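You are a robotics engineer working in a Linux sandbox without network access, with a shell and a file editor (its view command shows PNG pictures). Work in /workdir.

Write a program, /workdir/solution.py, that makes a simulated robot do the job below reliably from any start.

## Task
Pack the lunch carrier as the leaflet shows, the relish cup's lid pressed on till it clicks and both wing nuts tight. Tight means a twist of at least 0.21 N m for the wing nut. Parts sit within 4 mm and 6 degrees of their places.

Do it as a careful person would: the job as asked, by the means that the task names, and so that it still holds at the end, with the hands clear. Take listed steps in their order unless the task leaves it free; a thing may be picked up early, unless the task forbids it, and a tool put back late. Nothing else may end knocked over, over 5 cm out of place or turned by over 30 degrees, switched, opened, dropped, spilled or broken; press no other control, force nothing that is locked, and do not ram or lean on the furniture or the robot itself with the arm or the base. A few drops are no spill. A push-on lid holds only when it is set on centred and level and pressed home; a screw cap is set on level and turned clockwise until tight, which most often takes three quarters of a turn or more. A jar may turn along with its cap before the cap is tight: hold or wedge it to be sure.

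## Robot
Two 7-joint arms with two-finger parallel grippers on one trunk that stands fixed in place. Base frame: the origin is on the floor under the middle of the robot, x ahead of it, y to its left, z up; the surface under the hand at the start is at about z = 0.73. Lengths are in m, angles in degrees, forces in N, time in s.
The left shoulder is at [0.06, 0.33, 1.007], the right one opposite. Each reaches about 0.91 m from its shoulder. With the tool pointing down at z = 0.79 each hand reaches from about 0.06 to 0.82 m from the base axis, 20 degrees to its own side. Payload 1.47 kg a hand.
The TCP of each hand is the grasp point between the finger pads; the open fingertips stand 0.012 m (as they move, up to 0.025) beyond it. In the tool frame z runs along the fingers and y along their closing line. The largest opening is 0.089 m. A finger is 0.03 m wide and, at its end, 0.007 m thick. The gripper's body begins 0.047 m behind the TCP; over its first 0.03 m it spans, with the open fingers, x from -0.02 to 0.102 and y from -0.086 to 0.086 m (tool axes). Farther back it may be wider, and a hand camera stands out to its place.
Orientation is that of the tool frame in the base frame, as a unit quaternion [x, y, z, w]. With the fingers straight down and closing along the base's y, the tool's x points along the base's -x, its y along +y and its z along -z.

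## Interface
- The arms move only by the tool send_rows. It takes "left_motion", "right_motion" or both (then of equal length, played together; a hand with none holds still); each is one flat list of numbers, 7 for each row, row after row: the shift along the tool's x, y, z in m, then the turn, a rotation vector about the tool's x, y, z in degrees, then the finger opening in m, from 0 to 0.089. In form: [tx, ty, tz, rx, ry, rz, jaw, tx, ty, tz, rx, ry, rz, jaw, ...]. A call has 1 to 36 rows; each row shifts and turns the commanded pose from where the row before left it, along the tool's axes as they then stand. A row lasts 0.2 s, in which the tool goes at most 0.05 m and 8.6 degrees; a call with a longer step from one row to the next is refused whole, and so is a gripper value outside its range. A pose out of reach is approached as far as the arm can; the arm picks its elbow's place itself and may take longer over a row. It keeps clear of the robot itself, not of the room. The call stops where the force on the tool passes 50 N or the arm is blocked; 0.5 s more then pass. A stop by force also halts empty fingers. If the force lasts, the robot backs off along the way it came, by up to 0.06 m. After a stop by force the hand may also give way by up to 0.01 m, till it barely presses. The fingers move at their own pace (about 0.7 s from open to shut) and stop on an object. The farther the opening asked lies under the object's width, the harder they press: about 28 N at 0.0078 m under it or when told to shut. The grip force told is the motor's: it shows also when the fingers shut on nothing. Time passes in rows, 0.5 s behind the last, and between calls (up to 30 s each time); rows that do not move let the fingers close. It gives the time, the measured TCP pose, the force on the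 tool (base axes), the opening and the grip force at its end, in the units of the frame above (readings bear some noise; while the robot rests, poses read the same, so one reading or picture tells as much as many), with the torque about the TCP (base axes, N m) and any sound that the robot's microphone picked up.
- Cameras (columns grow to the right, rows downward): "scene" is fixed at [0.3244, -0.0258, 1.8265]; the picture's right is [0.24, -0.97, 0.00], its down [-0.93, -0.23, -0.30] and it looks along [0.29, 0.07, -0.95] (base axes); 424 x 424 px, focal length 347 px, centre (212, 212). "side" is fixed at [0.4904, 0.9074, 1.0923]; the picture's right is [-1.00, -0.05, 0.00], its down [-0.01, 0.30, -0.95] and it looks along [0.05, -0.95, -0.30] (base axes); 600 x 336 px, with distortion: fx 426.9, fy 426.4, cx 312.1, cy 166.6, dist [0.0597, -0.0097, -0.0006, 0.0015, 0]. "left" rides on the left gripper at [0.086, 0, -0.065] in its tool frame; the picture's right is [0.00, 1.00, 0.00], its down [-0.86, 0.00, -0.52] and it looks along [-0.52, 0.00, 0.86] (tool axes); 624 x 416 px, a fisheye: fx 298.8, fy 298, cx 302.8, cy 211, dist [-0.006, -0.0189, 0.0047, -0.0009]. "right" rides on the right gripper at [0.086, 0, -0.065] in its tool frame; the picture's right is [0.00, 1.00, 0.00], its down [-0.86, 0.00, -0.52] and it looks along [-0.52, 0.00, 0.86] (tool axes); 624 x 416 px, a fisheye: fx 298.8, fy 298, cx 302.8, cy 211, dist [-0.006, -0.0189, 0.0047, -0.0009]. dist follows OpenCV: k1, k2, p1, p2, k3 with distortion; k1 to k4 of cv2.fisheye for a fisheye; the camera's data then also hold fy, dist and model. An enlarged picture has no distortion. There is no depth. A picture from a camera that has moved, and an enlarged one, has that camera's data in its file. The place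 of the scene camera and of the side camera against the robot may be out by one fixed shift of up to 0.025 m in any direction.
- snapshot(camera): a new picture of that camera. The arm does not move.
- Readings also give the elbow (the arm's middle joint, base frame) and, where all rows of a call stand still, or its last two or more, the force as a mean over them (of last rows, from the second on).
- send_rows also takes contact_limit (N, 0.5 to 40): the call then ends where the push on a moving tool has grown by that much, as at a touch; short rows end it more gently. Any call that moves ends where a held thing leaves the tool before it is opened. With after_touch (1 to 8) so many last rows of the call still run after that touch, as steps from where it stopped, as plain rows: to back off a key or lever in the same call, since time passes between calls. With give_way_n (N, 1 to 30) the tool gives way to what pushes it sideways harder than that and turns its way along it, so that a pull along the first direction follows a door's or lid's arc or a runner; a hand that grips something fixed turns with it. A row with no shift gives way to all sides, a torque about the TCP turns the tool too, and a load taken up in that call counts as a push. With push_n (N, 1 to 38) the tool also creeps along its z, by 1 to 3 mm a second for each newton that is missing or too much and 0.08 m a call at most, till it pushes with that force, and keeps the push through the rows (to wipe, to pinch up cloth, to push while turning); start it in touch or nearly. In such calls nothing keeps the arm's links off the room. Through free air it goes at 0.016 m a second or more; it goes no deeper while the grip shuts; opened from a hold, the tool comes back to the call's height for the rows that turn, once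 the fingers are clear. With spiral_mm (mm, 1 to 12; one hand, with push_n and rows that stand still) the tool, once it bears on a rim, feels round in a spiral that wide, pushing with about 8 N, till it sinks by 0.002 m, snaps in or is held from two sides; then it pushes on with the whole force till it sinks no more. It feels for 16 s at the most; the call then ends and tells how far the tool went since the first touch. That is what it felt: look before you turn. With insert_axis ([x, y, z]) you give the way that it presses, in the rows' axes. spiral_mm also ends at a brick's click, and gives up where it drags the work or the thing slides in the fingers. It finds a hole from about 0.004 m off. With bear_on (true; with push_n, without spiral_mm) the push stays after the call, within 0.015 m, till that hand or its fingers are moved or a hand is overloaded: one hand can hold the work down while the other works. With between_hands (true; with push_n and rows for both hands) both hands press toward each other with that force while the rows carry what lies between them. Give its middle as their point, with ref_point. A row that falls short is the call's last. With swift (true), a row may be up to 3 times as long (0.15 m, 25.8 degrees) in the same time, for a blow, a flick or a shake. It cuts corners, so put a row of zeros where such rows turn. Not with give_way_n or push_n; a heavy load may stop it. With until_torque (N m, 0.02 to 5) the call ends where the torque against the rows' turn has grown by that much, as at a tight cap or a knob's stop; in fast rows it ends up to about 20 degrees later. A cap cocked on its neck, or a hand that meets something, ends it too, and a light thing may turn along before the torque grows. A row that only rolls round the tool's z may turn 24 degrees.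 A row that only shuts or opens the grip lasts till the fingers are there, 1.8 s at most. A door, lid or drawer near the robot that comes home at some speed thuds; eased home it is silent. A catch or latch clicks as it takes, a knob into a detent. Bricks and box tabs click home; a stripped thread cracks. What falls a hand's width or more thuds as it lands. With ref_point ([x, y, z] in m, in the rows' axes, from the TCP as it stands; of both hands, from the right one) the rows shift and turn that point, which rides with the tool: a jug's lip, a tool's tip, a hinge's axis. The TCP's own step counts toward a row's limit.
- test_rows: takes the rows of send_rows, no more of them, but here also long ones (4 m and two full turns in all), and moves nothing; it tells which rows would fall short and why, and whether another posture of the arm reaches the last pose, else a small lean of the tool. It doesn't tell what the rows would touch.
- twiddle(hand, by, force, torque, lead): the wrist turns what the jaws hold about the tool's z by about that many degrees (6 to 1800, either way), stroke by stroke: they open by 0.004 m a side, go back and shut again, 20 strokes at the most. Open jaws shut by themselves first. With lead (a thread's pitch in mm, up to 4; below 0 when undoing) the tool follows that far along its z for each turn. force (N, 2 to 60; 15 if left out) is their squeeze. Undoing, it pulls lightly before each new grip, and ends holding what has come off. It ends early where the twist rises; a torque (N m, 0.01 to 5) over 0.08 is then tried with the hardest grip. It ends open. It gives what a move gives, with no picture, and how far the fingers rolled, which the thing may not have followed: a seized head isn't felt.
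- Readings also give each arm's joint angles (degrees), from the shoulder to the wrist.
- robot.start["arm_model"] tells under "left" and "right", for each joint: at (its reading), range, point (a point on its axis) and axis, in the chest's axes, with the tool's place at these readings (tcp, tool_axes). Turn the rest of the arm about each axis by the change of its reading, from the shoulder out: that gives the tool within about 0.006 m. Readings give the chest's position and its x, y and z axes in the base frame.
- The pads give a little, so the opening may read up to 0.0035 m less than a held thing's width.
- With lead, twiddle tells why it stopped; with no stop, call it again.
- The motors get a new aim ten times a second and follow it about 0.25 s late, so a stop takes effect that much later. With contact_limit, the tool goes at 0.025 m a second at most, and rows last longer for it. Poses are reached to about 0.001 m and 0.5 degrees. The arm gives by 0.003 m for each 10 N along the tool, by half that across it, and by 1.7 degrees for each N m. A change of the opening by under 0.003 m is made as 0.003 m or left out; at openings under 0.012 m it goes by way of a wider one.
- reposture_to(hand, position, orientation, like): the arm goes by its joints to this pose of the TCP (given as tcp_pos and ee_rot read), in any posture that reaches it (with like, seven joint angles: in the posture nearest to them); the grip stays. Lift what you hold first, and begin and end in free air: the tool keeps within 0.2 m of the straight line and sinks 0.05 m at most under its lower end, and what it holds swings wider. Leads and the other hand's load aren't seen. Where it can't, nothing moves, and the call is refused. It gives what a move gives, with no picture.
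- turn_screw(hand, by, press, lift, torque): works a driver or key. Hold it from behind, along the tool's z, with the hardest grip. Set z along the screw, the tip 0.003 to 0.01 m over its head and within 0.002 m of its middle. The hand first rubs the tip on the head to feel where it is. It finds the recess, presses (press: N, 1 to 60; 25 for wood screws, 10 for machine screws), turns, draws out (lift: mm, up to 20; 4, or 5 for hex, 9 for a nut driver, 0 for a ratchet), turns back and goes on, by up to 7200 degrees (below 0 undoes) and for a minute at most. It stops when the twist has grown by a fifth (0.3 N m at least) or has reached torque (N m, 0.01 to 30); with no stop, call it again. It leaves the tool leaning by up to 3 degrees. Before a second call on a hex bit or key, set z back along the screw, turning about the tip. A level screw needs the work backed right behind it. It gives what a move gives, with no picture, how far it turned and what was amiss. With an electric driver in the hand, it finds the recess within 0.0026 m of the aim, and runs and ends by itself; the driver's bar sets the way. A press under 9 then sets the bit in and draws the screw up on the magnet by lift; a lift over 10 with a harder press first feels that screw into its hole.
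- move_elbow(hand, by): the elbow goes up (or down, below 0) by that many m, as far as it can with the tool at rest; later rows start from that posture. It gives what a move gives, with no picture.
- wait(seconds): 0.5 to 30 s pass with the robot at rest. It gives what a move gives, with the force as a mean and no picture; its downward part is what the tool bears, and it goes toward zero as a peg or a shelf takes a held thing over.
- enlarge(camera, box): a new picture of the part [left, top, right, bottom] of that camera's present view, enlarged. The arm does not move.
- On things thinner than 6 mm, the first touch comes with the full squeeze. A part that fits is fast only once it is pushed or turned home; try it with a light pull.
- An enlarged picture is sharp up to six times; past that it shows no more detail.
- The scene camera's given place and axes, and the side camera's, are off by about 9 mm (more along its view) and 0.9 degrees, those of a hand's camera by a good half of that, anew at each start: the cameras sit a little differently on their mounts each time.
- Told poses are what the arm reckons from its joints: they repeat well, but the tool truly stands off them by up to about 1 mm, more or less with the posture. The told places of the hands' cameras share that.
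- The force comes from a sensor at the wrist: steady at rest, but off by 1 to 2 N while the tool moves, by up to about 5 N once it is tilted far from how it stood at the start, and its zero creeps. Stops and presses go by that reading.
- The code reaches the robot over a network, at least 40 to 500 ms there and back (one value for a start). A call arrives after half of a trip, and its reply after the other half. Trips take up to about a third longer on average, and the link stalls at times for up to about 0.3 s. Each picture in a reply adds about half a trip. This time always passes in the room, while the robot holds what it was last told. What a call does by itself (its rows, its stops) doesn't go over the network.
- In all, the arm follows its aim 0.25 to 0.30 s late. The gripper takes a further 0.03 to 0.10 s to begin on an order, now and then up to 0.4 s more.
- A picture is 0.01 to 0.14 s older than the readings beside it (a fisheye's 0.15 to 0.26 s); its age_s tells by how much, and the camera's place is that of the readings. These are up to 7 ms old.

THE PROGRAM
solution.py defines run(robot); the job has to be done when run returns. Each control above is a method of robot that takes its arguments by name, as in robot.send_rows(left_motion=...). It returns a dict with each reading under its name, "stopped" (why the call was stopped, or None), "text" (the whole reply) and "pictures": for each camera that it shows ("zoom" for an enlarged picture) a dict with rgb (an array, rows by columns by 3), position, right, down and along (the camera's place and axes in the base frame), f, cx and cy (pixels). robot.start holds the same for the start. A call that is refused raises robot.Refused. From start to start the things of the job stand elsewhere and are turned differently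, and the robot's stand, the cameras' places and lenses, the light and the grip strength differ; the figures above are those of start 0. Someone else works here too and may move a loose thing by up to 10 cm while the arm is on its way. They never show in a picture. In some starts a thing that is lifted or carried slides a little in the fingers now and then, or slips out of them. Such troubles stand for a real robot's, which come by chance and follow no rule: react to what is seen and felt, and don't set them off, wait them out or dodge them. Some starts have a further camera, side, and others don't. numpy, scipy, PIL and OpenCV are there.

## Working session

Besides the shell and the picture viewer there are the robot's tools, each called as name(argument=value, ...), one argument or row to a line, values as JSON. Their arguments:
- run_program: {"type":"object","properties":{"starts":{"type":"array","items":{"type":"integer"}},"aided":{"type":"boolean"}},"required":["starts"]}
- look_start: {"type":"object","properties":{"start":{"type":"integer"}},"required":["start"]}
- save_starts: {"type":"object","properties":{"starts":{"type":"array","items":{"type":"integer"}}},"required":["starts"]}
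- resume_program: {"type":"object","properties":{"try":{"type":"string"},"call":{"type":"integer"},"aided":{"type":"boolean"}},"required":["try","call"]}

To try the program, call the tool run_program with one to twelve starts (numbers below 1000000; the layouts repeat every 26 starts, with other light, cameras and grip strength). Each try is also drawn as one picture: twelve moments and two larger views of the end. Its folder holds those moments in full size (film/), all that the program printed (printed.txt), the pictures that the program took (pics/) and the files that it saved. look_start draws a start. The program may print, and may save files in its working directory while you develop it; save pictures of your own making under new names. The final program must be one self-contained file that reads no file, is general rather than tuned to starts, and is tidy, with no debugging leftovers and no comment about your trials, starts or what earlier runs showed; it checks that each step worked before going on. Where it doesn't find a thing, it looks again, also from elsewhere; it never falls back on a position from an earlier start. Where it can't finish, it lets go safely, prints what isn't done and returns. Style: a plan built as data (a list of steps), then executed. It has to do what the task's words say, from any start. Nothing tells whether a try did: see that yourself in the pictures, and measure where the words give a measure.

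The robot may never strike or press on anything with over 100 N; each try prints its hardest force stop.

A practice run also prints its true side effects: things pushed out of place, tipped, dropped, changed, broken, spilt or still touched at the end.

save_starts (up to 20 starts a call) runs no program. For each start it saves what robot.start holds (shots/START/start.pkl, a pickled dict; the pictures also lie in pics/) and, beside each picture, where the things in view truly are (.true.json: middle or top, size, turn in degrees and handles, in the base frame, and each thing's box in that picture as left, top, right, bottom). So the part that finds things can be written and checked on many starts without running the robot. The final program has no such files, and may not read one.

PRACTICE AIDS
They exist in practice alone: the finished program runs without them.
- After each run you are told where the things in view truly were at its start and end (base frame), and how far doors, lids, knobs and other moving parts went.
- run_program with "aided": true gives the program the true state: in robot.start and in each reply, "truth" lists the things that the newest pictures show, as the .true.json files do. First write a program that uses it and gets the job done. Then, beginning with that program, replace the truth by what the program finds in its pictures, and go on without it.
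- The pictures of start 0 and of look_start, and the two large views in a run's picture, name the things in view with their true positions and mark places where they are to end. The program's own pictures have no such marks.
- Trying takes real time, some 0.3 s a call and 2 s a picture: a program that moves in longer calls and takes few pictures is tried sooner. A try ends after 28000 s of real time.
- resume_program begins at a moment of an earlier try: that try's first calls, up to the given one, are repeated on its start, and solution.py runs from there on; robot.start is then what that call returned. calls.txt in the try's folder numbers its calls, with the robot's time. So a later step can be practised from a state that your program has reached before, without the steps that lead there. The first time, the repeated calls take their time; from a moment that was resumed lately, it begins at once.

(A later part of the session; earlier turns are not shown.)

```bash
cd /workdir; cat src/40_hand.py src/45_grips.py
```

```text
# ---------------------------------------------------------------- the arms

DOWN = turn(Y, 180)
UPPER_ARM, FOREARM, WRIST_BACK, WRIST_OFFSET = 0.298, 0.351, 0.247, 0.076
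LONGEST, ROLL_RANGE = 0.638, 150
HAND_SKIN = np.vstack([solid.skin(0.03) for solid in BODY_SOLIDS + CAMERA_SOLIDS])


class Trouble(Exception):
    """Something did not go as it should."""


class OutOfReach(Trouble):
    """No grip takes a part from where it is to where it should go."""


class Hand:
    """One arm with its gripper and camera. Poses are those of the TCP, as that camera's data reckon them."""

    def __init__(self, robot, side):
        self.robot, self.side, self.state = robot, side, robot.start
        model = robot.start["arm_model"][side]
        self.shoulder = np.add(robot.start["chest position"], model["point"][0])
        self.wrist_sense = np.sign(np.dot(model["axis"][6], model["tool_axes"][2]))
        self.outward = np.sign(self.shoulder[1])
        self.bias, self.mount, self.jaw = np.eye(4), CAMERA_MOUNT, WIDE_OPEN
        self.aim, self.rested = self.told, False
        self.load, self.hold, self.grip = None, None, None
        self.heard = []
        self.blank = View(robot.start["pictures"][side], CAMERA_MOUNT, WIDE_OPEN)

    def order(self, control, **arguments):
        self.state = control(**arguments)
        self.heard += re.findall("heard: (.*)", self.state["text"])

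    def read(self, name):
        return np.array(self.state[f"{self.side}_{name}"])

    @property
    def told(self):
        return pose(self.read("tcp_pos"), Rotation.from_quat(self.read("ee_rot")).as_matrix())

    @property
    def pose(self):
        return self.bias @ self.told

    @property
    def grips_something(self):
        return self.read("opening") > 1.2 * MM and self.read("grasp_force") > 2

    # What the arm can reach, reckoned with its elbow up.

    def arm(self, place, along):
        """For a TCP and a tool axis: the distance from shoulder to wrist, the forearm's direction, the elbow."""
        flange = place - WRIST_BACK * along - self.shoulder
        forearm = unit(flange)
        for _ in range(3):
            wrist = flange - WRIST_OFFSET * unit(forearm - along * (forearm @ along))
            length, across = np.linalg.norm(wrist), np.cross(Z, wrist)
            bend = np.degrees(np.arccos(min(1, (length ** 2 + FOREARM ** 2 - UPPER_ARM ** 2) / (2 * length * FOREARM))))
            forearm = rot(across, bend + 12.7) @ unit(wrist)
        return length, forearm, self.shoulder + wrist - FOREARM * rot(across, -12.7) @ forearm

    def roll(self, T):
        """The angle of the wrist's last joint at a pose."""
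        forearm = self.arm(T[:3, 3], T[:3, 2])[1]
        return np.degrees(np.arctan2(-forearm @ T[:3, 1], forearm @ T[:3, 0]))

    def posed(self, place, along, roll):
        forearm = self.arm(place, along)[1]
        x = rot(along, roll) @ unit(forearm - along * (forearm @ along))
        return pose(place, np.c_[x, np.cross(along, x), along])

    def strain(self, T):
        """0 for an easy pose, growing toward the arm's limits, and infinite beyond them."""
        along = T[:3, 2]
        length, forearm, _ = self.arm(T[:3, 3], along)
        bend, roll = angle_between(forearm, along), abs(self.roll(T))
        swivel = angle_between(np.cross(forearm, along), np.cross(forearm, -Z))
        ahead = (T[:3, 3] - WRIST_BACK * along)[0]
        if not (0.3 < length < LONGEST and 25 < bend < 135 and roll < ROLL_RANGE and swivel < 140 and ahead > 0.26):
            return np.inf
        return (max(0, length - 0.6) / 0.04 + max(0, 50 - bend) / 20 + max(0, swivel - 90) / 30
                + max(0, 0.36 - ahead) / 0.08 + 0.5 * (roll / ROLL_RANGE) ** 4)

    def bones(self, T):
        """Points along the arm, from the elbow to the gripper's body."""
        elbow, flange = self.arm(T[:3, 3], T[:3, 2])[2], T[:3, 3] - WRIST_BACK * T[:3, 2]
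        return np.vstack([np.linspace(elbow, flange, 8), np.linspace(flange, T[:3, 3] - 0.1 * T[:3, 2], 4)])

    def drawn_in(self, T):
        """The pose, drawn toward the shoulder as far as it takes to reach it."""
        while self.arm(T[:3, 3], T[:3, 2])[0] > LONGEST - 0.004:
            T = shifted(T, 0.003 * unit(flat(self.shoulder - T[:3, 3])))
        return T

    def raised(self, T, ceiling):
        """A pose over T at which the hand and its load are above the ceiling."""
        points = np.vstack([HAND_SKIN, grid([-0.016, 0.016], [-0.05, 0.05], [0.025])]
                           + ([carry(self.hold, self.load.skin)] if self.load else []))
        return self.drawn_in(shifted(T, max(0, ceiling - carry(T, points)[:, 2].min()) * Z))

    # Moving.

    def send(self, poses, **options):
        """Plays one row for each pose; False if the robot stopped on the way."""
        rows, self.rested = [], False
        for T in poses:
            T = inv(self.bias) @ T
            step, self.aim = untwist(inv(self.aim) @ T), T
            rows.append([*step[:3], *np.degrees(step[3:]), self.jaw])
        for first in range(0, len(rows), 36):
            motion = {f"{self.side}_motion": np.ravel(rows[first:first + 36]).tolist()}
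            self.order(self.robot.send_rows, **motion, **options)
            if self.state["stopped"]:
                self.aim = self.told
                return False
        return True

    def way(self, goals, stride):
        """Poses from the present aim through the goals, easing in and out, with the wrist kept off its stop."""
        poses, A = [], self.bias @ self.aim
        joint = self.wrist_sense * self.read("joint angles")[6]
        roll = joint + wrap(self.roll(A) - joint)
        for B in goals:
            distance, angle = gap(A, B)
            end = self.roll(B) if angle > 20 else roll + wrap(self.roll(B) - roll)
            for count in itertools.count(1 + int(max(distance / stride, angle / 6, abs(end - roll) / 6))):
                shares = np.linspace(0, 1, count + 1)[1:]
                shares -= 0.1 * np.sin(2 * np.pi * shares) * (count > 3)
                leg = [self.posed(A[:3, 3] + s * (B[:3, 3] - A[:3, 3]), unit(A[:3, 2] + s * (B[:3, 2] - A[:3, 2])),
                                  roll + s * (end - roll)) for s in shares]
                if all(np.less(gap(P, Q), (0.048, 8.4)).all() for P, Q in zip([A] + leg, leg)):
                    break
            poses, A, roll = poses + leg, B, end
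        return poses

    def go(self, *goals, stride=0.028):
        if not self.send(self.way(goals, stride)):
            raise Trouble(f"the {self.side} arm was stopped: {self.state['stopped']}")
        if gap(self.told, self.aim)[0] > 0.008:
            self.rest()
            if gap(self.told, self.aim)[0] > 0.005:
                self.aim = self.told

    def feel(self, goal, limit, stride=2 * MM):
        """Goes to a pose unless the hand or its load touches something first; True if it got there."""
        return self.send(self.way([goal], stride), contact_limit=limit)

    def line_up(self, goal, tolerance):
        """Comes down to a pose, making up for the friction in the joints; gives the pose that it had to ask for."""
        asked, marks = goal, carry(self.hold, self.load.marks) if self.load else np.zeros((1, 3))
        for _ in range(5):
            self.go(shifted(asked, 6 * MM * Z), asked, stride=4 * MM)
            self.rest()
            if np.linalg.norm((carry(goal, marks) - carry(self.pose, marks))[:, :2], axis=1).max() < tolerance:
                break
            asked = asked @ blend(np.eye(4), inv(self.pose) @ goal, 0.7)
        return asked

    def bear_on(self, surface, force, until=lambda: False):
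        """Comes down on what is at about that pose and presses it with a force, pushing it to neither side."""
        self.rest()
        zero = self.read("force")
        if self.feel(shifted(surface, -0.006 * Z), 3, stride=1 * MM):
            raise Trouble(f"the {self.side} hand finds nothing to press on")
        for _ in range(30):
            felt = self.read("force") - zero
            if felt[2] > force or until():
                return
            if self.pose[2, 3] < surface[2, 3] - 0.008:
                break
            self.send([shifted(self.bias @ self.aim, np.r_[0.5 * felt[:2], -2] * MM)])
        raise Trouble(f"what the {self.side} hand presses on gives way")

    def roll_by(self, degrees, step, **options):
        """Turns the fingers about their own axis, clockwise if they point down."""
        start = self.bias @ self.aim
        angles = np.linspace(0, degrees, 1 + int(np.ceil(abs(degrees) / step)))[1:]
        return self.send([start @ turn(Z, a) for a in angles], **options)

    def set_jaw(self, opening):
        self.jaw = float(np.clip(opening, 0, WIDE_OPEN))
        self.send([self.bias @ self.aim])

    def lift_elbow(self):
        low = self.arm(self.pose[:3, 3], self.pose[:3, 2])[2][2] - self.read("elbow")[2]
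        if low > 0.025:
            self.order(self.robot.move_elbow, hand=self.side, by=float(low))
            self.rested = False

    def rest(self):
        for _ in range(6):
            if self.rested:
                break
            before = self.told
            self.order(self.robot.wait, seconds=0.5)
            self.rested = np.less(gap(before, self.told), (0.3 * MM, 0.15)).all()

    # Looking.

    def view(self, picture):
        view = View(picture, self.mount, float(self.read("opening")))
        self.bias = view.tool @ inv(self.told)
        view.screens = [(self.load, view.tool @ self.hold)] if self.load else []
        return view

    def wide(self):
        self.rest()
        return self.view(self.robot.snapshot(camera=self.side)["pictures"][self.side])

    def zoom(self, box):
        self.rest()
        return self.view(self.robot.enlarge(camera=self.side, box=[int(v) for v in box])["pictures"]["zoom"])

    def lens(self, T):
        """What the camera would take in with the tool at T."""
        lens = self.blank
        lens.tool, lens.camera, lens.opening = T, T @ self.mount, float(self.read("opening"))
        lens.screens = [(self.load, T @ self.hold)] if self.load else []
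        return lens

    def sees(self, T, points, screens):
        lens = self.lens(T)
        lens.screens += screens
        return lens.clear(points) & lens.inside(lens.project(points), 40)

    def look(self, points, margin=0.006):
        """An enlarged picture of the points and what is round them."""
        self.rest()
        lens = self.lens(self.pose)
        seen = carry(inv(lens.camera), points)
        slopes = np.clip(seen[:, :2] / np.maximum(seen[:, 2:], 0.01), (-1.4, -0.85), (1.4, 0.85))
        half = max(0.17, np.ptp(slopes, axis=0).max() / 2 + margin / max(0.05, seen[:, 2].mean()))
        square = (slopes.min(0) + slopes.max(0)) / 2 + half * grid(SIDES, SIDES)
        corners = np.sort(lens.project(carry(lens.camera, np.c_[square, np.ones(4)])), axis=0)
        return self.zoom([*np.clip(corners[1], 0, lens.size - 40), *np.clip(corners[2], 40, lens.size)])


# ---------------------------------------------------------------- ways to hold the parts

@dataclass(eq=False)
class Grip:
    """The tool's pose in a part's axes, the openings to come with and to hold by, and how unwelcome it is.
    In a grounded grip the fingers go on down till they touch what the part lies on."""

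    at: np.ndarray
    opening: float
    shut: float
    cost: float
    grounded: bool


def tool_at(tip, yaw, lean=0, roll=0):
    """Fingers down at tip (mm), closing along y turned by yaw. A lean above 0 tips them so that the camera rises;
    a roll lifts one finger."""
    return level(np.array(tip) * MM, yaw) @ DOWN @ turn(Y, lean) @ turn(X, roll)


def grip(tool, width, spare, squeeze, cost=0.0, depth=0.0, grounded=False):
    """A grip with the fingertips depth beyond the pose tool, on something of that width (all in mm)."""
    at = tool @ pose((0, 0, depth * MM - fingertip(width * MM)))
    return Grip(at, (width + 2 * spare) * MM, max(0, width - squeeze) * MM, cost, grounded)


def wall_grips(at):
    return [grip(tool_at(rot(Z, side + off) @ (54, 0, 29), side + off + flip, lean), 4, 9, 10, abs(off) / 30 + abs(lean) / 20)
            for side, off, flip, lean in grid((90, 270), (0, -15, 15, -30, 30), (-90, 90), (0, -8, 8))]


def round_grips(height, width, spare, squeeze):
    return lambda at: [grip(tool_at((0, 0, height + 0.27 * abs(lean)), yaw, lean), width, spare, squeeze, abs(lean) / 20)
                       for yaw, lean in grid(range(0, 360, 20), (0, -8, 8, -16, 16))]


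def wood_grips(at):
    return [grip(tool_at((0, 0, 72), yaw, lean, roll), 14.8, 10, 10, (abs(lean) + abs(roll)) / 20, depth=20)
            for yaw, lean, roll in grid((0, 180), (0, -10, 10, -20, 20), (0, -10, 10, -20, 20))]


def hoop_grips(at):
    """Grips across the hoop of a handle that lies on its side."""
    tools = [tool_at((0, 0, 56), yaw, lean) for yaw, lean in grid((90, 270), span(90, 7.5))]
    slants = [angle_between(carry(at, T[:3, 2]) - at[:3, 3], -Z) for T in tools]
    return [grip(T, 66, 9, 10, slant / 30, depth=3, grounded=True) for T, slant in zip(tools, slants) if slant < 26]


def face_grips(at):
    """Grips on the flat of an upright nut's wings."""
    return [grip(tool_at((0, 0, 10.5), yaw), 3.8, 6, 4) for yaw in (0, 180)]


def fingertip_presses(height):
    return lambda at: [grip(tool_at((0, 0, height), yaw), 0, 0, 0) for yaw in range(0, 360, 20)]


def leaning_presses():
    """Tool poses in which the shut fingers lean in from the side and touch the pan lid beside its knob."""
    tips = np.vstack([solid.skin() for solid in finger_solids(0) if solid.high[2] > 0.01])
    poses = [turn(Z, around) @ pose(0.04 * X) @ turn(Z, aside) @ turn(Y, lean) @ grip(tool_at(0 * Z, spin), 0, 0, 0).at
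             for around, aside, lean, spin in grid(range(0, 360, 15), span(50, 25), (55, 68), (0, 90, 180, 270))]
    return [shifted(T, (8 * MM - carry(T, tips)[:, 2].min()) * Z) for T in poses]


def wing_grips(at):
    """Grips across a nut's wing tips, however it lies, with the fingertips just clear of what it lies on."""
    up, grips = at[2, :3], []
    floor = (NUTS[0].skin @ up).min() + 1 * MM
    corners = np.vstack([grid((-15.8, 15.8), (-23, 23), [0]), grid((-15.8, 15.8), (-28, 28), [-0.9])]) * MM
    wing_ends = [grid([16 * side], (-1.9, 1.9), (10, 14)) * MM for side in SIDES]
    for yaw, lean, roll, aside in grid((90, 270), span(112.5, 7.5), span(18, 6), (-8, 0, 8)):
        tool = tool_at((0, 0, 12), yaw, lean, roll) @ pose((aside * MM, 0, 0))
        steep = -tool[:3, 2] @ up
        if steep > 0.86:
            depth = min(7 * MM, ((carry(tool, corners) @ up).min() - floor) / steep)
            bite = (depth - max(carry(inv(tool), end)[:, 2].min() for end in wing_ends)) / MM
            if bite > 0.5:
                cost = max(0, 4 - bite) + (roll / 18) ** 2 + 6 * (1 - steep) + abs(aside) / 80
                grips.append(grip(tool, 32, 5, 8, cost, depth / MM, grounded=True))
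    return grips


def end_grips(at):
    """Grips on a lying nut from its foot to its wing tops."""
    middle, yaw = carry(at, 9.4 * MM * Z) / MM, np.degrees(np.arctan2(at[1, 2], at[0, 2])) + 90
    floor = carry(at, NUTS[0].skin)[:, 2].min() / MM + 1
    return [grip(inv(at) @ tool_at((*middle[:2], floor + 0.28 * abs(lean)), yaw + flip, lean), 18.7, 6, 8,
                 abs(lean) / 10, grounded=True) for flip, lean in grid((0, 180), span(24, 6))]
```

```bash
cd /workdir; sed -n 1,330p src/50_job.py
```

```text
# ---------------------------------------------------------------- the job

LOOSE_PARTS = [FRAME, *PANS, HANDLE, PAN_LID, CUP, CUP_LID]
NUT_ENTRY = 4.6  # mm that a nut slips over the rod's tip before its thread takes
WING_OPENING, LAST_ROLL, FINAL_TURN = 0.016, 140, 70
TIGHT = 0.32  # N m, with a margin for the wrist sensor
SURVEY_SPOTS = [(0.62, 0.29), (0.62, 0.08), (0.62, 0.48), (0.52, 0.18), (0.52, 0.40), (0.68, 0.20)]


def hands_apart(A, B):
    """The least distance between two grippers."""
    points = carry(inv(A) @ B, HAND_SKIN)
    return min(solid.distance(points).min() for solid in BODY_SOLIDS + CAMERA_SOLIDS)


def backed_off(T):
    return shifted(T, 0.006 * Z - 0.08 * T[:3, 2])


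def sits(part, T, seat):
    """Whether a part at the pose T is on its seat."""
    off = inv(seat) @ T
    turned = len(part.marks) > 1 and abs(wrap(yaw_of(off), 180)) > 4
    return bool(np.linalg.norm(off[:2, 3]) < 3 * MM and abs(off[2, 3]) < 4 * MM and tilt_of(off) < 4 and not turned)


class Job:
    """places holds the pose of each part that is known, homes the pose in which each last lay on the table.
    packed lists the parts that ride on the frame; aimed is the part on its way there, with its seat on the frame.
    tried lists the tool poses that were used on each part, so that another try goes another way."""

    def __init__(self, robot):
        self.robot = robot
        self.hands = [Hand(robot, "left"), Hand(robot, "right")]
        self.places, self.homes, self.aimed = {}, {}, None
        self.found, self.packed, self.snug, self.fastened, self.checked = [], [], [], [], []
        self.out, self.tried = [], []

    # Moving about.

    @property
    def ceiling(self):
        return TABLE_Z + (0.255 if HANDLE in self.packed else 0.222)

    def move(self, hand, goal):
        if hand not in self.out:
            self.out.append(hand)
        hand.go(hand.raised(hand.pose, self.ceiling), hand.raised(goal, self.ceiling))
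        hand.lift_elbow()
        hand.go(goal)

    def travel(self, hand, goal):
        """Moves one hand, with the other out of the way."""
        for other in [h for h in self.out if h is not hand]:
            self.park(other)
        self.move(hand, goal)

    def park(self, hand):
        self.move(hand, hand.posed(np.array([0.42, 0.48 * hand.outward, 1.03]), -Z, 0))
        self.out.remove(hand)

    def obstacles(self, without=()):
        return np.vstack([np.zeros((0, 3))] + [carry(T, part.skin) for part, T in self.places.items()
                                               if part not in without])

    def cramp(self, T, opening, obstacles, back=Z, margin=2 * MM):
        """How tight a fit it is for the hand to come to T from the direction back."""
        near = obstacles[np.linalg.norm(obstacles[:, :2] - T[:2, 3], axis=1) < 0.2]
        points = carry(inv(T), np.vstack([near - h * back for h in (0, 0.015, 0.04, 0.08)] + [[(9, 9, 9)]]))
        points = points[points[:, 2] < max(0.05, points[:, 2].min() + MM)]
        skin = carry(T, HAND_SKIN)
        room = min([s.distance(points).min() for s in finger_solids(opening) + BODY_SOLIDS + CAMERA_SOLIDS]
                   + [skin[:, 2].min() - BOARD_Z - 0.005])
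        overreach = max(0, skin[:, 0].max() - max(0.8, T[0, 3] + 0.04)) / 0.015
        return np.inf if room < margin else max(0, 1 - room / 0.02) ** 2 * 4 + overreach

    def easiest(self, hand, poses, opening, obstacles, rise, least=np.inf):
        """Of some tool poses, each to be reached from that much higher, the easiest: (effort, its index)."""
        strains, best = [max(hand.strain(T), hand.strain(shifted(T, rise * Z))) for T in poses], None
        for k in np.argsort(strains):
            if strains[k] < least and (effort := strains[k] + self.cramp(poses[k], opening, obstacles)) < least:
                least, best = effort, k
        return (np.inf, None) if best is None else (least, best)

    def choose(self, part, grips, goals, rise):
        """The hand and the grip that take the part to one of the goals with least effort, and that goal's index."""
        at, obstacles = self.locate(part), self.obstacles(without=[part])
        options, least, choice = grips(at), np.inf, None
        for g in options:
            g.cost += sum(p is part and gap(T, at @ g.at)[1] < 12 for p, T in self.tried)
        options = [(g.cost + hand.strain(at @ g.at), hand, g) for g in options for hand in self.hands]
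        for cost, hand, g in sorted(options, key=lambda option: option[0]):
            if cost < least:
                cost = g.cost + self.easiest(hand, [at @ g.at], g.opening, obstacles, 0.03, least - g.cost)[0]
            if cost < least:
                more, k = self.easiest(hand, [goal @ g.at for goal in goals], g.opening, obstacles, rise, least - cost)
                if k is not None:
                    least, choice = cost + more, (hand, g, k)
        if choice is None:
            raise OutOfReach(f"there is no free way to take the {part.name}")
        return choice

    # Looking.

    def calibrate(self, hand):
        for y in (0.32, 0.2, 0.42, 0.26):
            hand.jaw = 0.05
            self.travel(hand, hand.posed(np.array([0.52, y * hand.outward, 1.0]), -Z, 0))
            mount, quality = find_mount([hand.zoom([180, 190, 430, 416])])
            if quality > 0.8:
                hand.mount = mount
                return
        raise Trouble(f"the {hand.side} camera does not show its fingers clearly")

    def overlook(self, hand, place):
        """A wide picture, nearly straight down, with the TCP at that place."""
        hand.jaw = WIDE_OPEN
        self.travel(hand, pose(place, rot(Y, -20) @ rot(X, 180)))
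        return hand.wide()

    def survey(self, hand, where, parts):
        """Looks over the table from one place for those of the parts that are not known."""
        view = self.overlook(hand, (where[0], 0.03 + where[1] * hand.outward, 1.0))
        view.screens = [(part, T) for part, T in self.places.items() if part in self.packed + NUTS]
        blobs = brass_blobs(view)[:5] if parts is NUTS else []
        for part in [p for p in parts if p not in self.places]:
            if part in NUTS:
                while blobs and part not in self.places:
                    blob = blobs.pop(0)
                    self.note(part, *nut_near(part, blob, self.look(hand, [blob], 0.03), 8))
            else:
                score, T = spot(part, view, TABLE_Z if part is FRAME else BOARD_Z)
                self.note(part, score if T is not None and abs(T[1, 3] - view.eye[1]) < 0.36 else 0, T)
                if part not in self.places and part in self.homes and part.lying:
                    score, T = spot(part, view, BOARD_Z, part.lying)
                    if score > 0.45:
                        self.note(part, *lying_near(part, T, self.look(hand, carry(T, part.skin), 0.02)))

    def note(self, part, score, T):
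        if score > (0.45 if part is FRAME else 0.55) and all(
                np.linalg.norm((T - other)[:2, 3]) > 0.02 for other in self.places.values()):
            self.places[part] = T

    def locate(self, part):
        for where in SURVEY_SPOTS:
            for hand in sorted(self.hands, key=lambda h: h not in self.out):
                if part not in self.places:
                    self.survey(hand, where, NUTS if part in NUTS else LOOSE_PARTS)
        if part not in self.places:
            raise Trouble(f"the {part.name} is nowhere to be seen")
        return self.places[part]

    @property
    def screens(self):
        return [(part, self.places[part]) for part in self.packed]

    def look(self, hand, points, margin=0.006):
        view = hand.look(points, margin)
        view.screens += self.screens
        return view

    def measure(self, hand, part, guess, reach):
        """Fits a part from close by, within reach (mm) of a guess: (match, pose)."""
        view = self.look(hand, carry(guess, part.skin), reach * MM)
        fit = near_fit(part, guess, view, reach)
        return near_fit(part, guess, view, reach, any_yaw=True) if fit[0] < 0.55 and part in NUTS else fit

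    def sight(self, hand, part, reach):
        score, T = self.measure(hand, part, self.places[part], reach)
        if score < 0.55:
            raise Trouble(f"the {part.name} is no longer where it was")
        self.places[part] = T
        return T

    def check_hold(self, hand):
        view = self.look(hand, carry(hand.pose @ hand.hold, hand.load.skin), 0.01)
        score, T = hold_fit(hand.load, view.tool @ hand.hold, view)
        if score < 0.55 or not hand.grips_something:
            raise Trouble(f"the {hand.load.name} is not in the fingers as it was")
        hand.hold = inv(view.tool) @ T

    def vantage(self, hand, point, like):
        """A pose above everything, turned much as like is, from which the camera looks steeply down on a point."""
        options, around = [], point + 0.01 * grid(SIDES, SIDES, (-1, 0))
        for yaw, ahead, aside in grid((0, -30, 30, -60, 60, -100, 100, -140, 140, 180), (0.062, 0.1), (0, -0.045, 0.045)):
            T = pose(like[:3, 3], rot(Z, yaw) @ like[:3, :3])
            T = hand.raised(shifted(T, flat(point - carry(T, (ahead, aside, 0)))), self.ceiling)
            if hand.sees(T, around, self.screens).all():
                slant = np.linalg.norm(unit(hand.lens(T).eye - point)[:2])
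                options.append((hand.strain(T) / 3 + 2 * slant + abs(yaw) / 90, len(options), T))
        if not options or not np.isfinite(min(options)[0]):
            raise Trouble(f"the {hand.side} hand finds no place to look from")
        return min(options)[2]

    def sight_rod(self, hand, side, reach):
        tip = rod_tip(self.places[FRAME], side)
        view = self.look(hand, carry(tip, [(0, 0, 0), (0, 0, -0.02)]), (reach + 6) * MM)
        score, T = rod_near(tip, view, reach)
        if score < 0.38:
            raise Trouble("a rod is not where it was")
        return side, view.eye, T[:3, 3]

    def side_of(self, nut):
        return np.sign(carry(inv(self.places[FRAME]), self.places[nut][:3, 3])[0])

    def move_carrier(self, frame):
        by = frame @ inv(self.places[FRAME])
        for part in [FRAME] + self.packed:
            self.places[part] = by @ self.places[part]
            if part in NUTS:
                self.places[part][:2, 3] = rod_tip(frame, self.side_of(part))[:2, 3]

    def follow(self, top, seen):
        """Moves the carrier as a whole so that its topmost part is where it was seen."""
        was = self.places[top]
        by = level(flat(seen[:3, 3]), wrap(yaw_of(seen) - yaw_of(was), 180)) @ pose(-flat(was[:3, 3]))
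        self.move_carrier(by @ self.places[FRAME])

    def find_carrier(self):
        """Finds the carrier by the part that was last threaded on it."""
        hand = self.out[0]
        for ahead, aside in ((0, 0), (0, 0.08), (0, -0.08), (0.07, 0), (-0.07, 0)):
            x, y = self.places[FRAME][:2, 3]
            view = self.overlook(hand, (x - 0.05 + ahead, y + aside, 1.04))
            if self.check_landing(hand):
                return
            top = [part for part in [FRAME] + self.packed if part.period and part not in NUTS][-1]
            for score, seen in (near_fit(top, self.places[top], view, 8), spot(top, view, self.places[top][2, 3])):
                if score > 0.35:
                    before = dict(self.places)
                    self.follow(top, seen)
                    score, seen = self.measure(hand, top, self.places[top], 3)
                    if score > 0.5:
                        return self.follow(top, seen)
                    self.places = before
        raise Trouble("the carrier is nowhere to be seen")

    def check_landing(self, hand):
        """Looks on the carrier for a part that got lost on its way there."""
        if not self.aimed or self.aimed[0] in self.places:
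            return False
        part, seat = self.aimed[0], self.places[FRAME] @ self.aimed[1]
        score, T = self.measure(hand, part, seat, 5 if part in NUTS else 24)
        if score > 0.55:
            self.places[part] = T
            if sits(part, T, seat):
                self.pack(part)
        return score > 0.55

    def fit_frame(self, sightings):
        frame, miss = frame_from(self.places[FRAME], sightings)
        if miss > 0.8 * MM:
            raise Trouble("the rods do not stand where they should")
        self.move_carrier(frame)

    def find_rods(self, hand, over, known=False):
        """Measures the frame by its rod tips, with the hand turned much as at the pose over, and gives the side of
        the rod nearer to the camera. If the frame is known, it is enough that this rod is still in its place."""
        tips = {side: rod_tip(self.places[FRAME], side)[:3, 3] for side in SIDES}
        sides, sightings = sorted(SIDES, key=lambda side: -carry(inv(over), tips[side])[0]), []
        for side in sides:
            self.travel(hand, self.vantage(hand, tips[side], over))
            sightings.append(self.sight_rod(hand, side, 7))
            if known and np.linalg.norm(sightings[0][2] - tips[sides[0]]) < 1 * MM:
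                return side
        self.fit_frame(sightings)
        return sides[0]

    # Handling.

    def holder(self, part):
        """The hand that carries a part on its way to the carrier, if any."""
        carrying = [hand for hand in self.hands if hand.load is part and hand.grips_something]
        return carrying[0] if carrying and self.aimed and self.aimed[0] is part else None

    def pick(self, part, grips, goals, rise):
        """Takes up a part so that it can go to one of the goals; gives the hand."""
        for height, reach in ((0.09, 12), (0.03, 4)):
            hand, g, _ = self.choose(part, grips, goals, rise)
            hand.jaw, over = g.opening, hand.drawn_in(shifted(self.places[part] @ g.at, height * Z))
            if np.less(gap(hand.pose, over), (0.1, 35)).all() and over[2, 3] < hand.pose[2, 3] < self.ceiling:
                hand.go(over)
            else:
                self.travel(hand, over)
            at = self.sight(hand, part, reach)
        tool = at @ g.at
        self.tried.append((part, tool))
        hand.go(shifted(tool, 0.03 * Z))
        touched = not hand.feel(shifted(tool, 2 * MM * g.grounded * Z), 5, stride=4 * MM)
        if touched and gap(hand.pose, tool)[0] > 3.5 * MM:
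            raise Trouble(f"the fingers met something on their way round the {part.name}")
        if g.grounded:
            hand.feel(shifted(tool, -5 * MM * Z), 3, stride=0.7 * MM)
        elif touched:
            hand.go(shifted(hand.pose, 1.5 * MM * Z))
        hand.set_jaw(g.shut)
        if hand.read("grasp_force") < 10:
            hand.set_jaw(g.shut - 3.2 * MM)
        if part not in self.homes or carry(at, part.skin)[:, 2].min() < BOARD_Z + 0.004:
            self.homes[part] = at
        hand.load, hand.hold, hand.grip = part, inv(hand.pose) @ self.places.pop(part), g
        for each in self.hands:
            each.heard.clear()
        hand.go(shifted(hand.pose, 0.025 * Z), stride=8 * MM)
        return hand

    def lift_clear(self, hand):
        hand.rest()
        hand.aim = hand.told
        hand.feel(hand.raised(hand.pose, self.ceiling), 12, stride=5 * MM)

    def fetch(self, part, grips, goals, rise):
        """Has a part in a hand, ready for one of the goals on the carrier; gives the hand and that goal's index."""
        if hand := self.holder(part):
            self.lift_clear(hand)
        else:
            hand = self.pick(part, grips, goals, rise)
        self.check_hold(hand)
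        k = self.easiest(hand, [goal @ inv(hand.hold) for goal in goals], hand.grip.opening, self.obstacles(), rise)[1]
        if k is None:
            raise Trouble(f"the {part.name} lies awkwardly in the fingers")
        self.aimed = part, inv(self.places[FRAME]) @ goals[k]
        return hand, k

    def lower(self, hand, seated, asked, limit=5, stride=4 * MM, beyond=7 * MM):
        """Lowers a load till it rests with the tool at about the pose seated; where it catches before, tries beside."""
        for aside in 0.8 * MM * np.array([0 * X, 0 * X, X, -X, Y, -Y, 0 * X]):
            hand.feel(shifted(asked, -beyond * Z), limit, stride)
```

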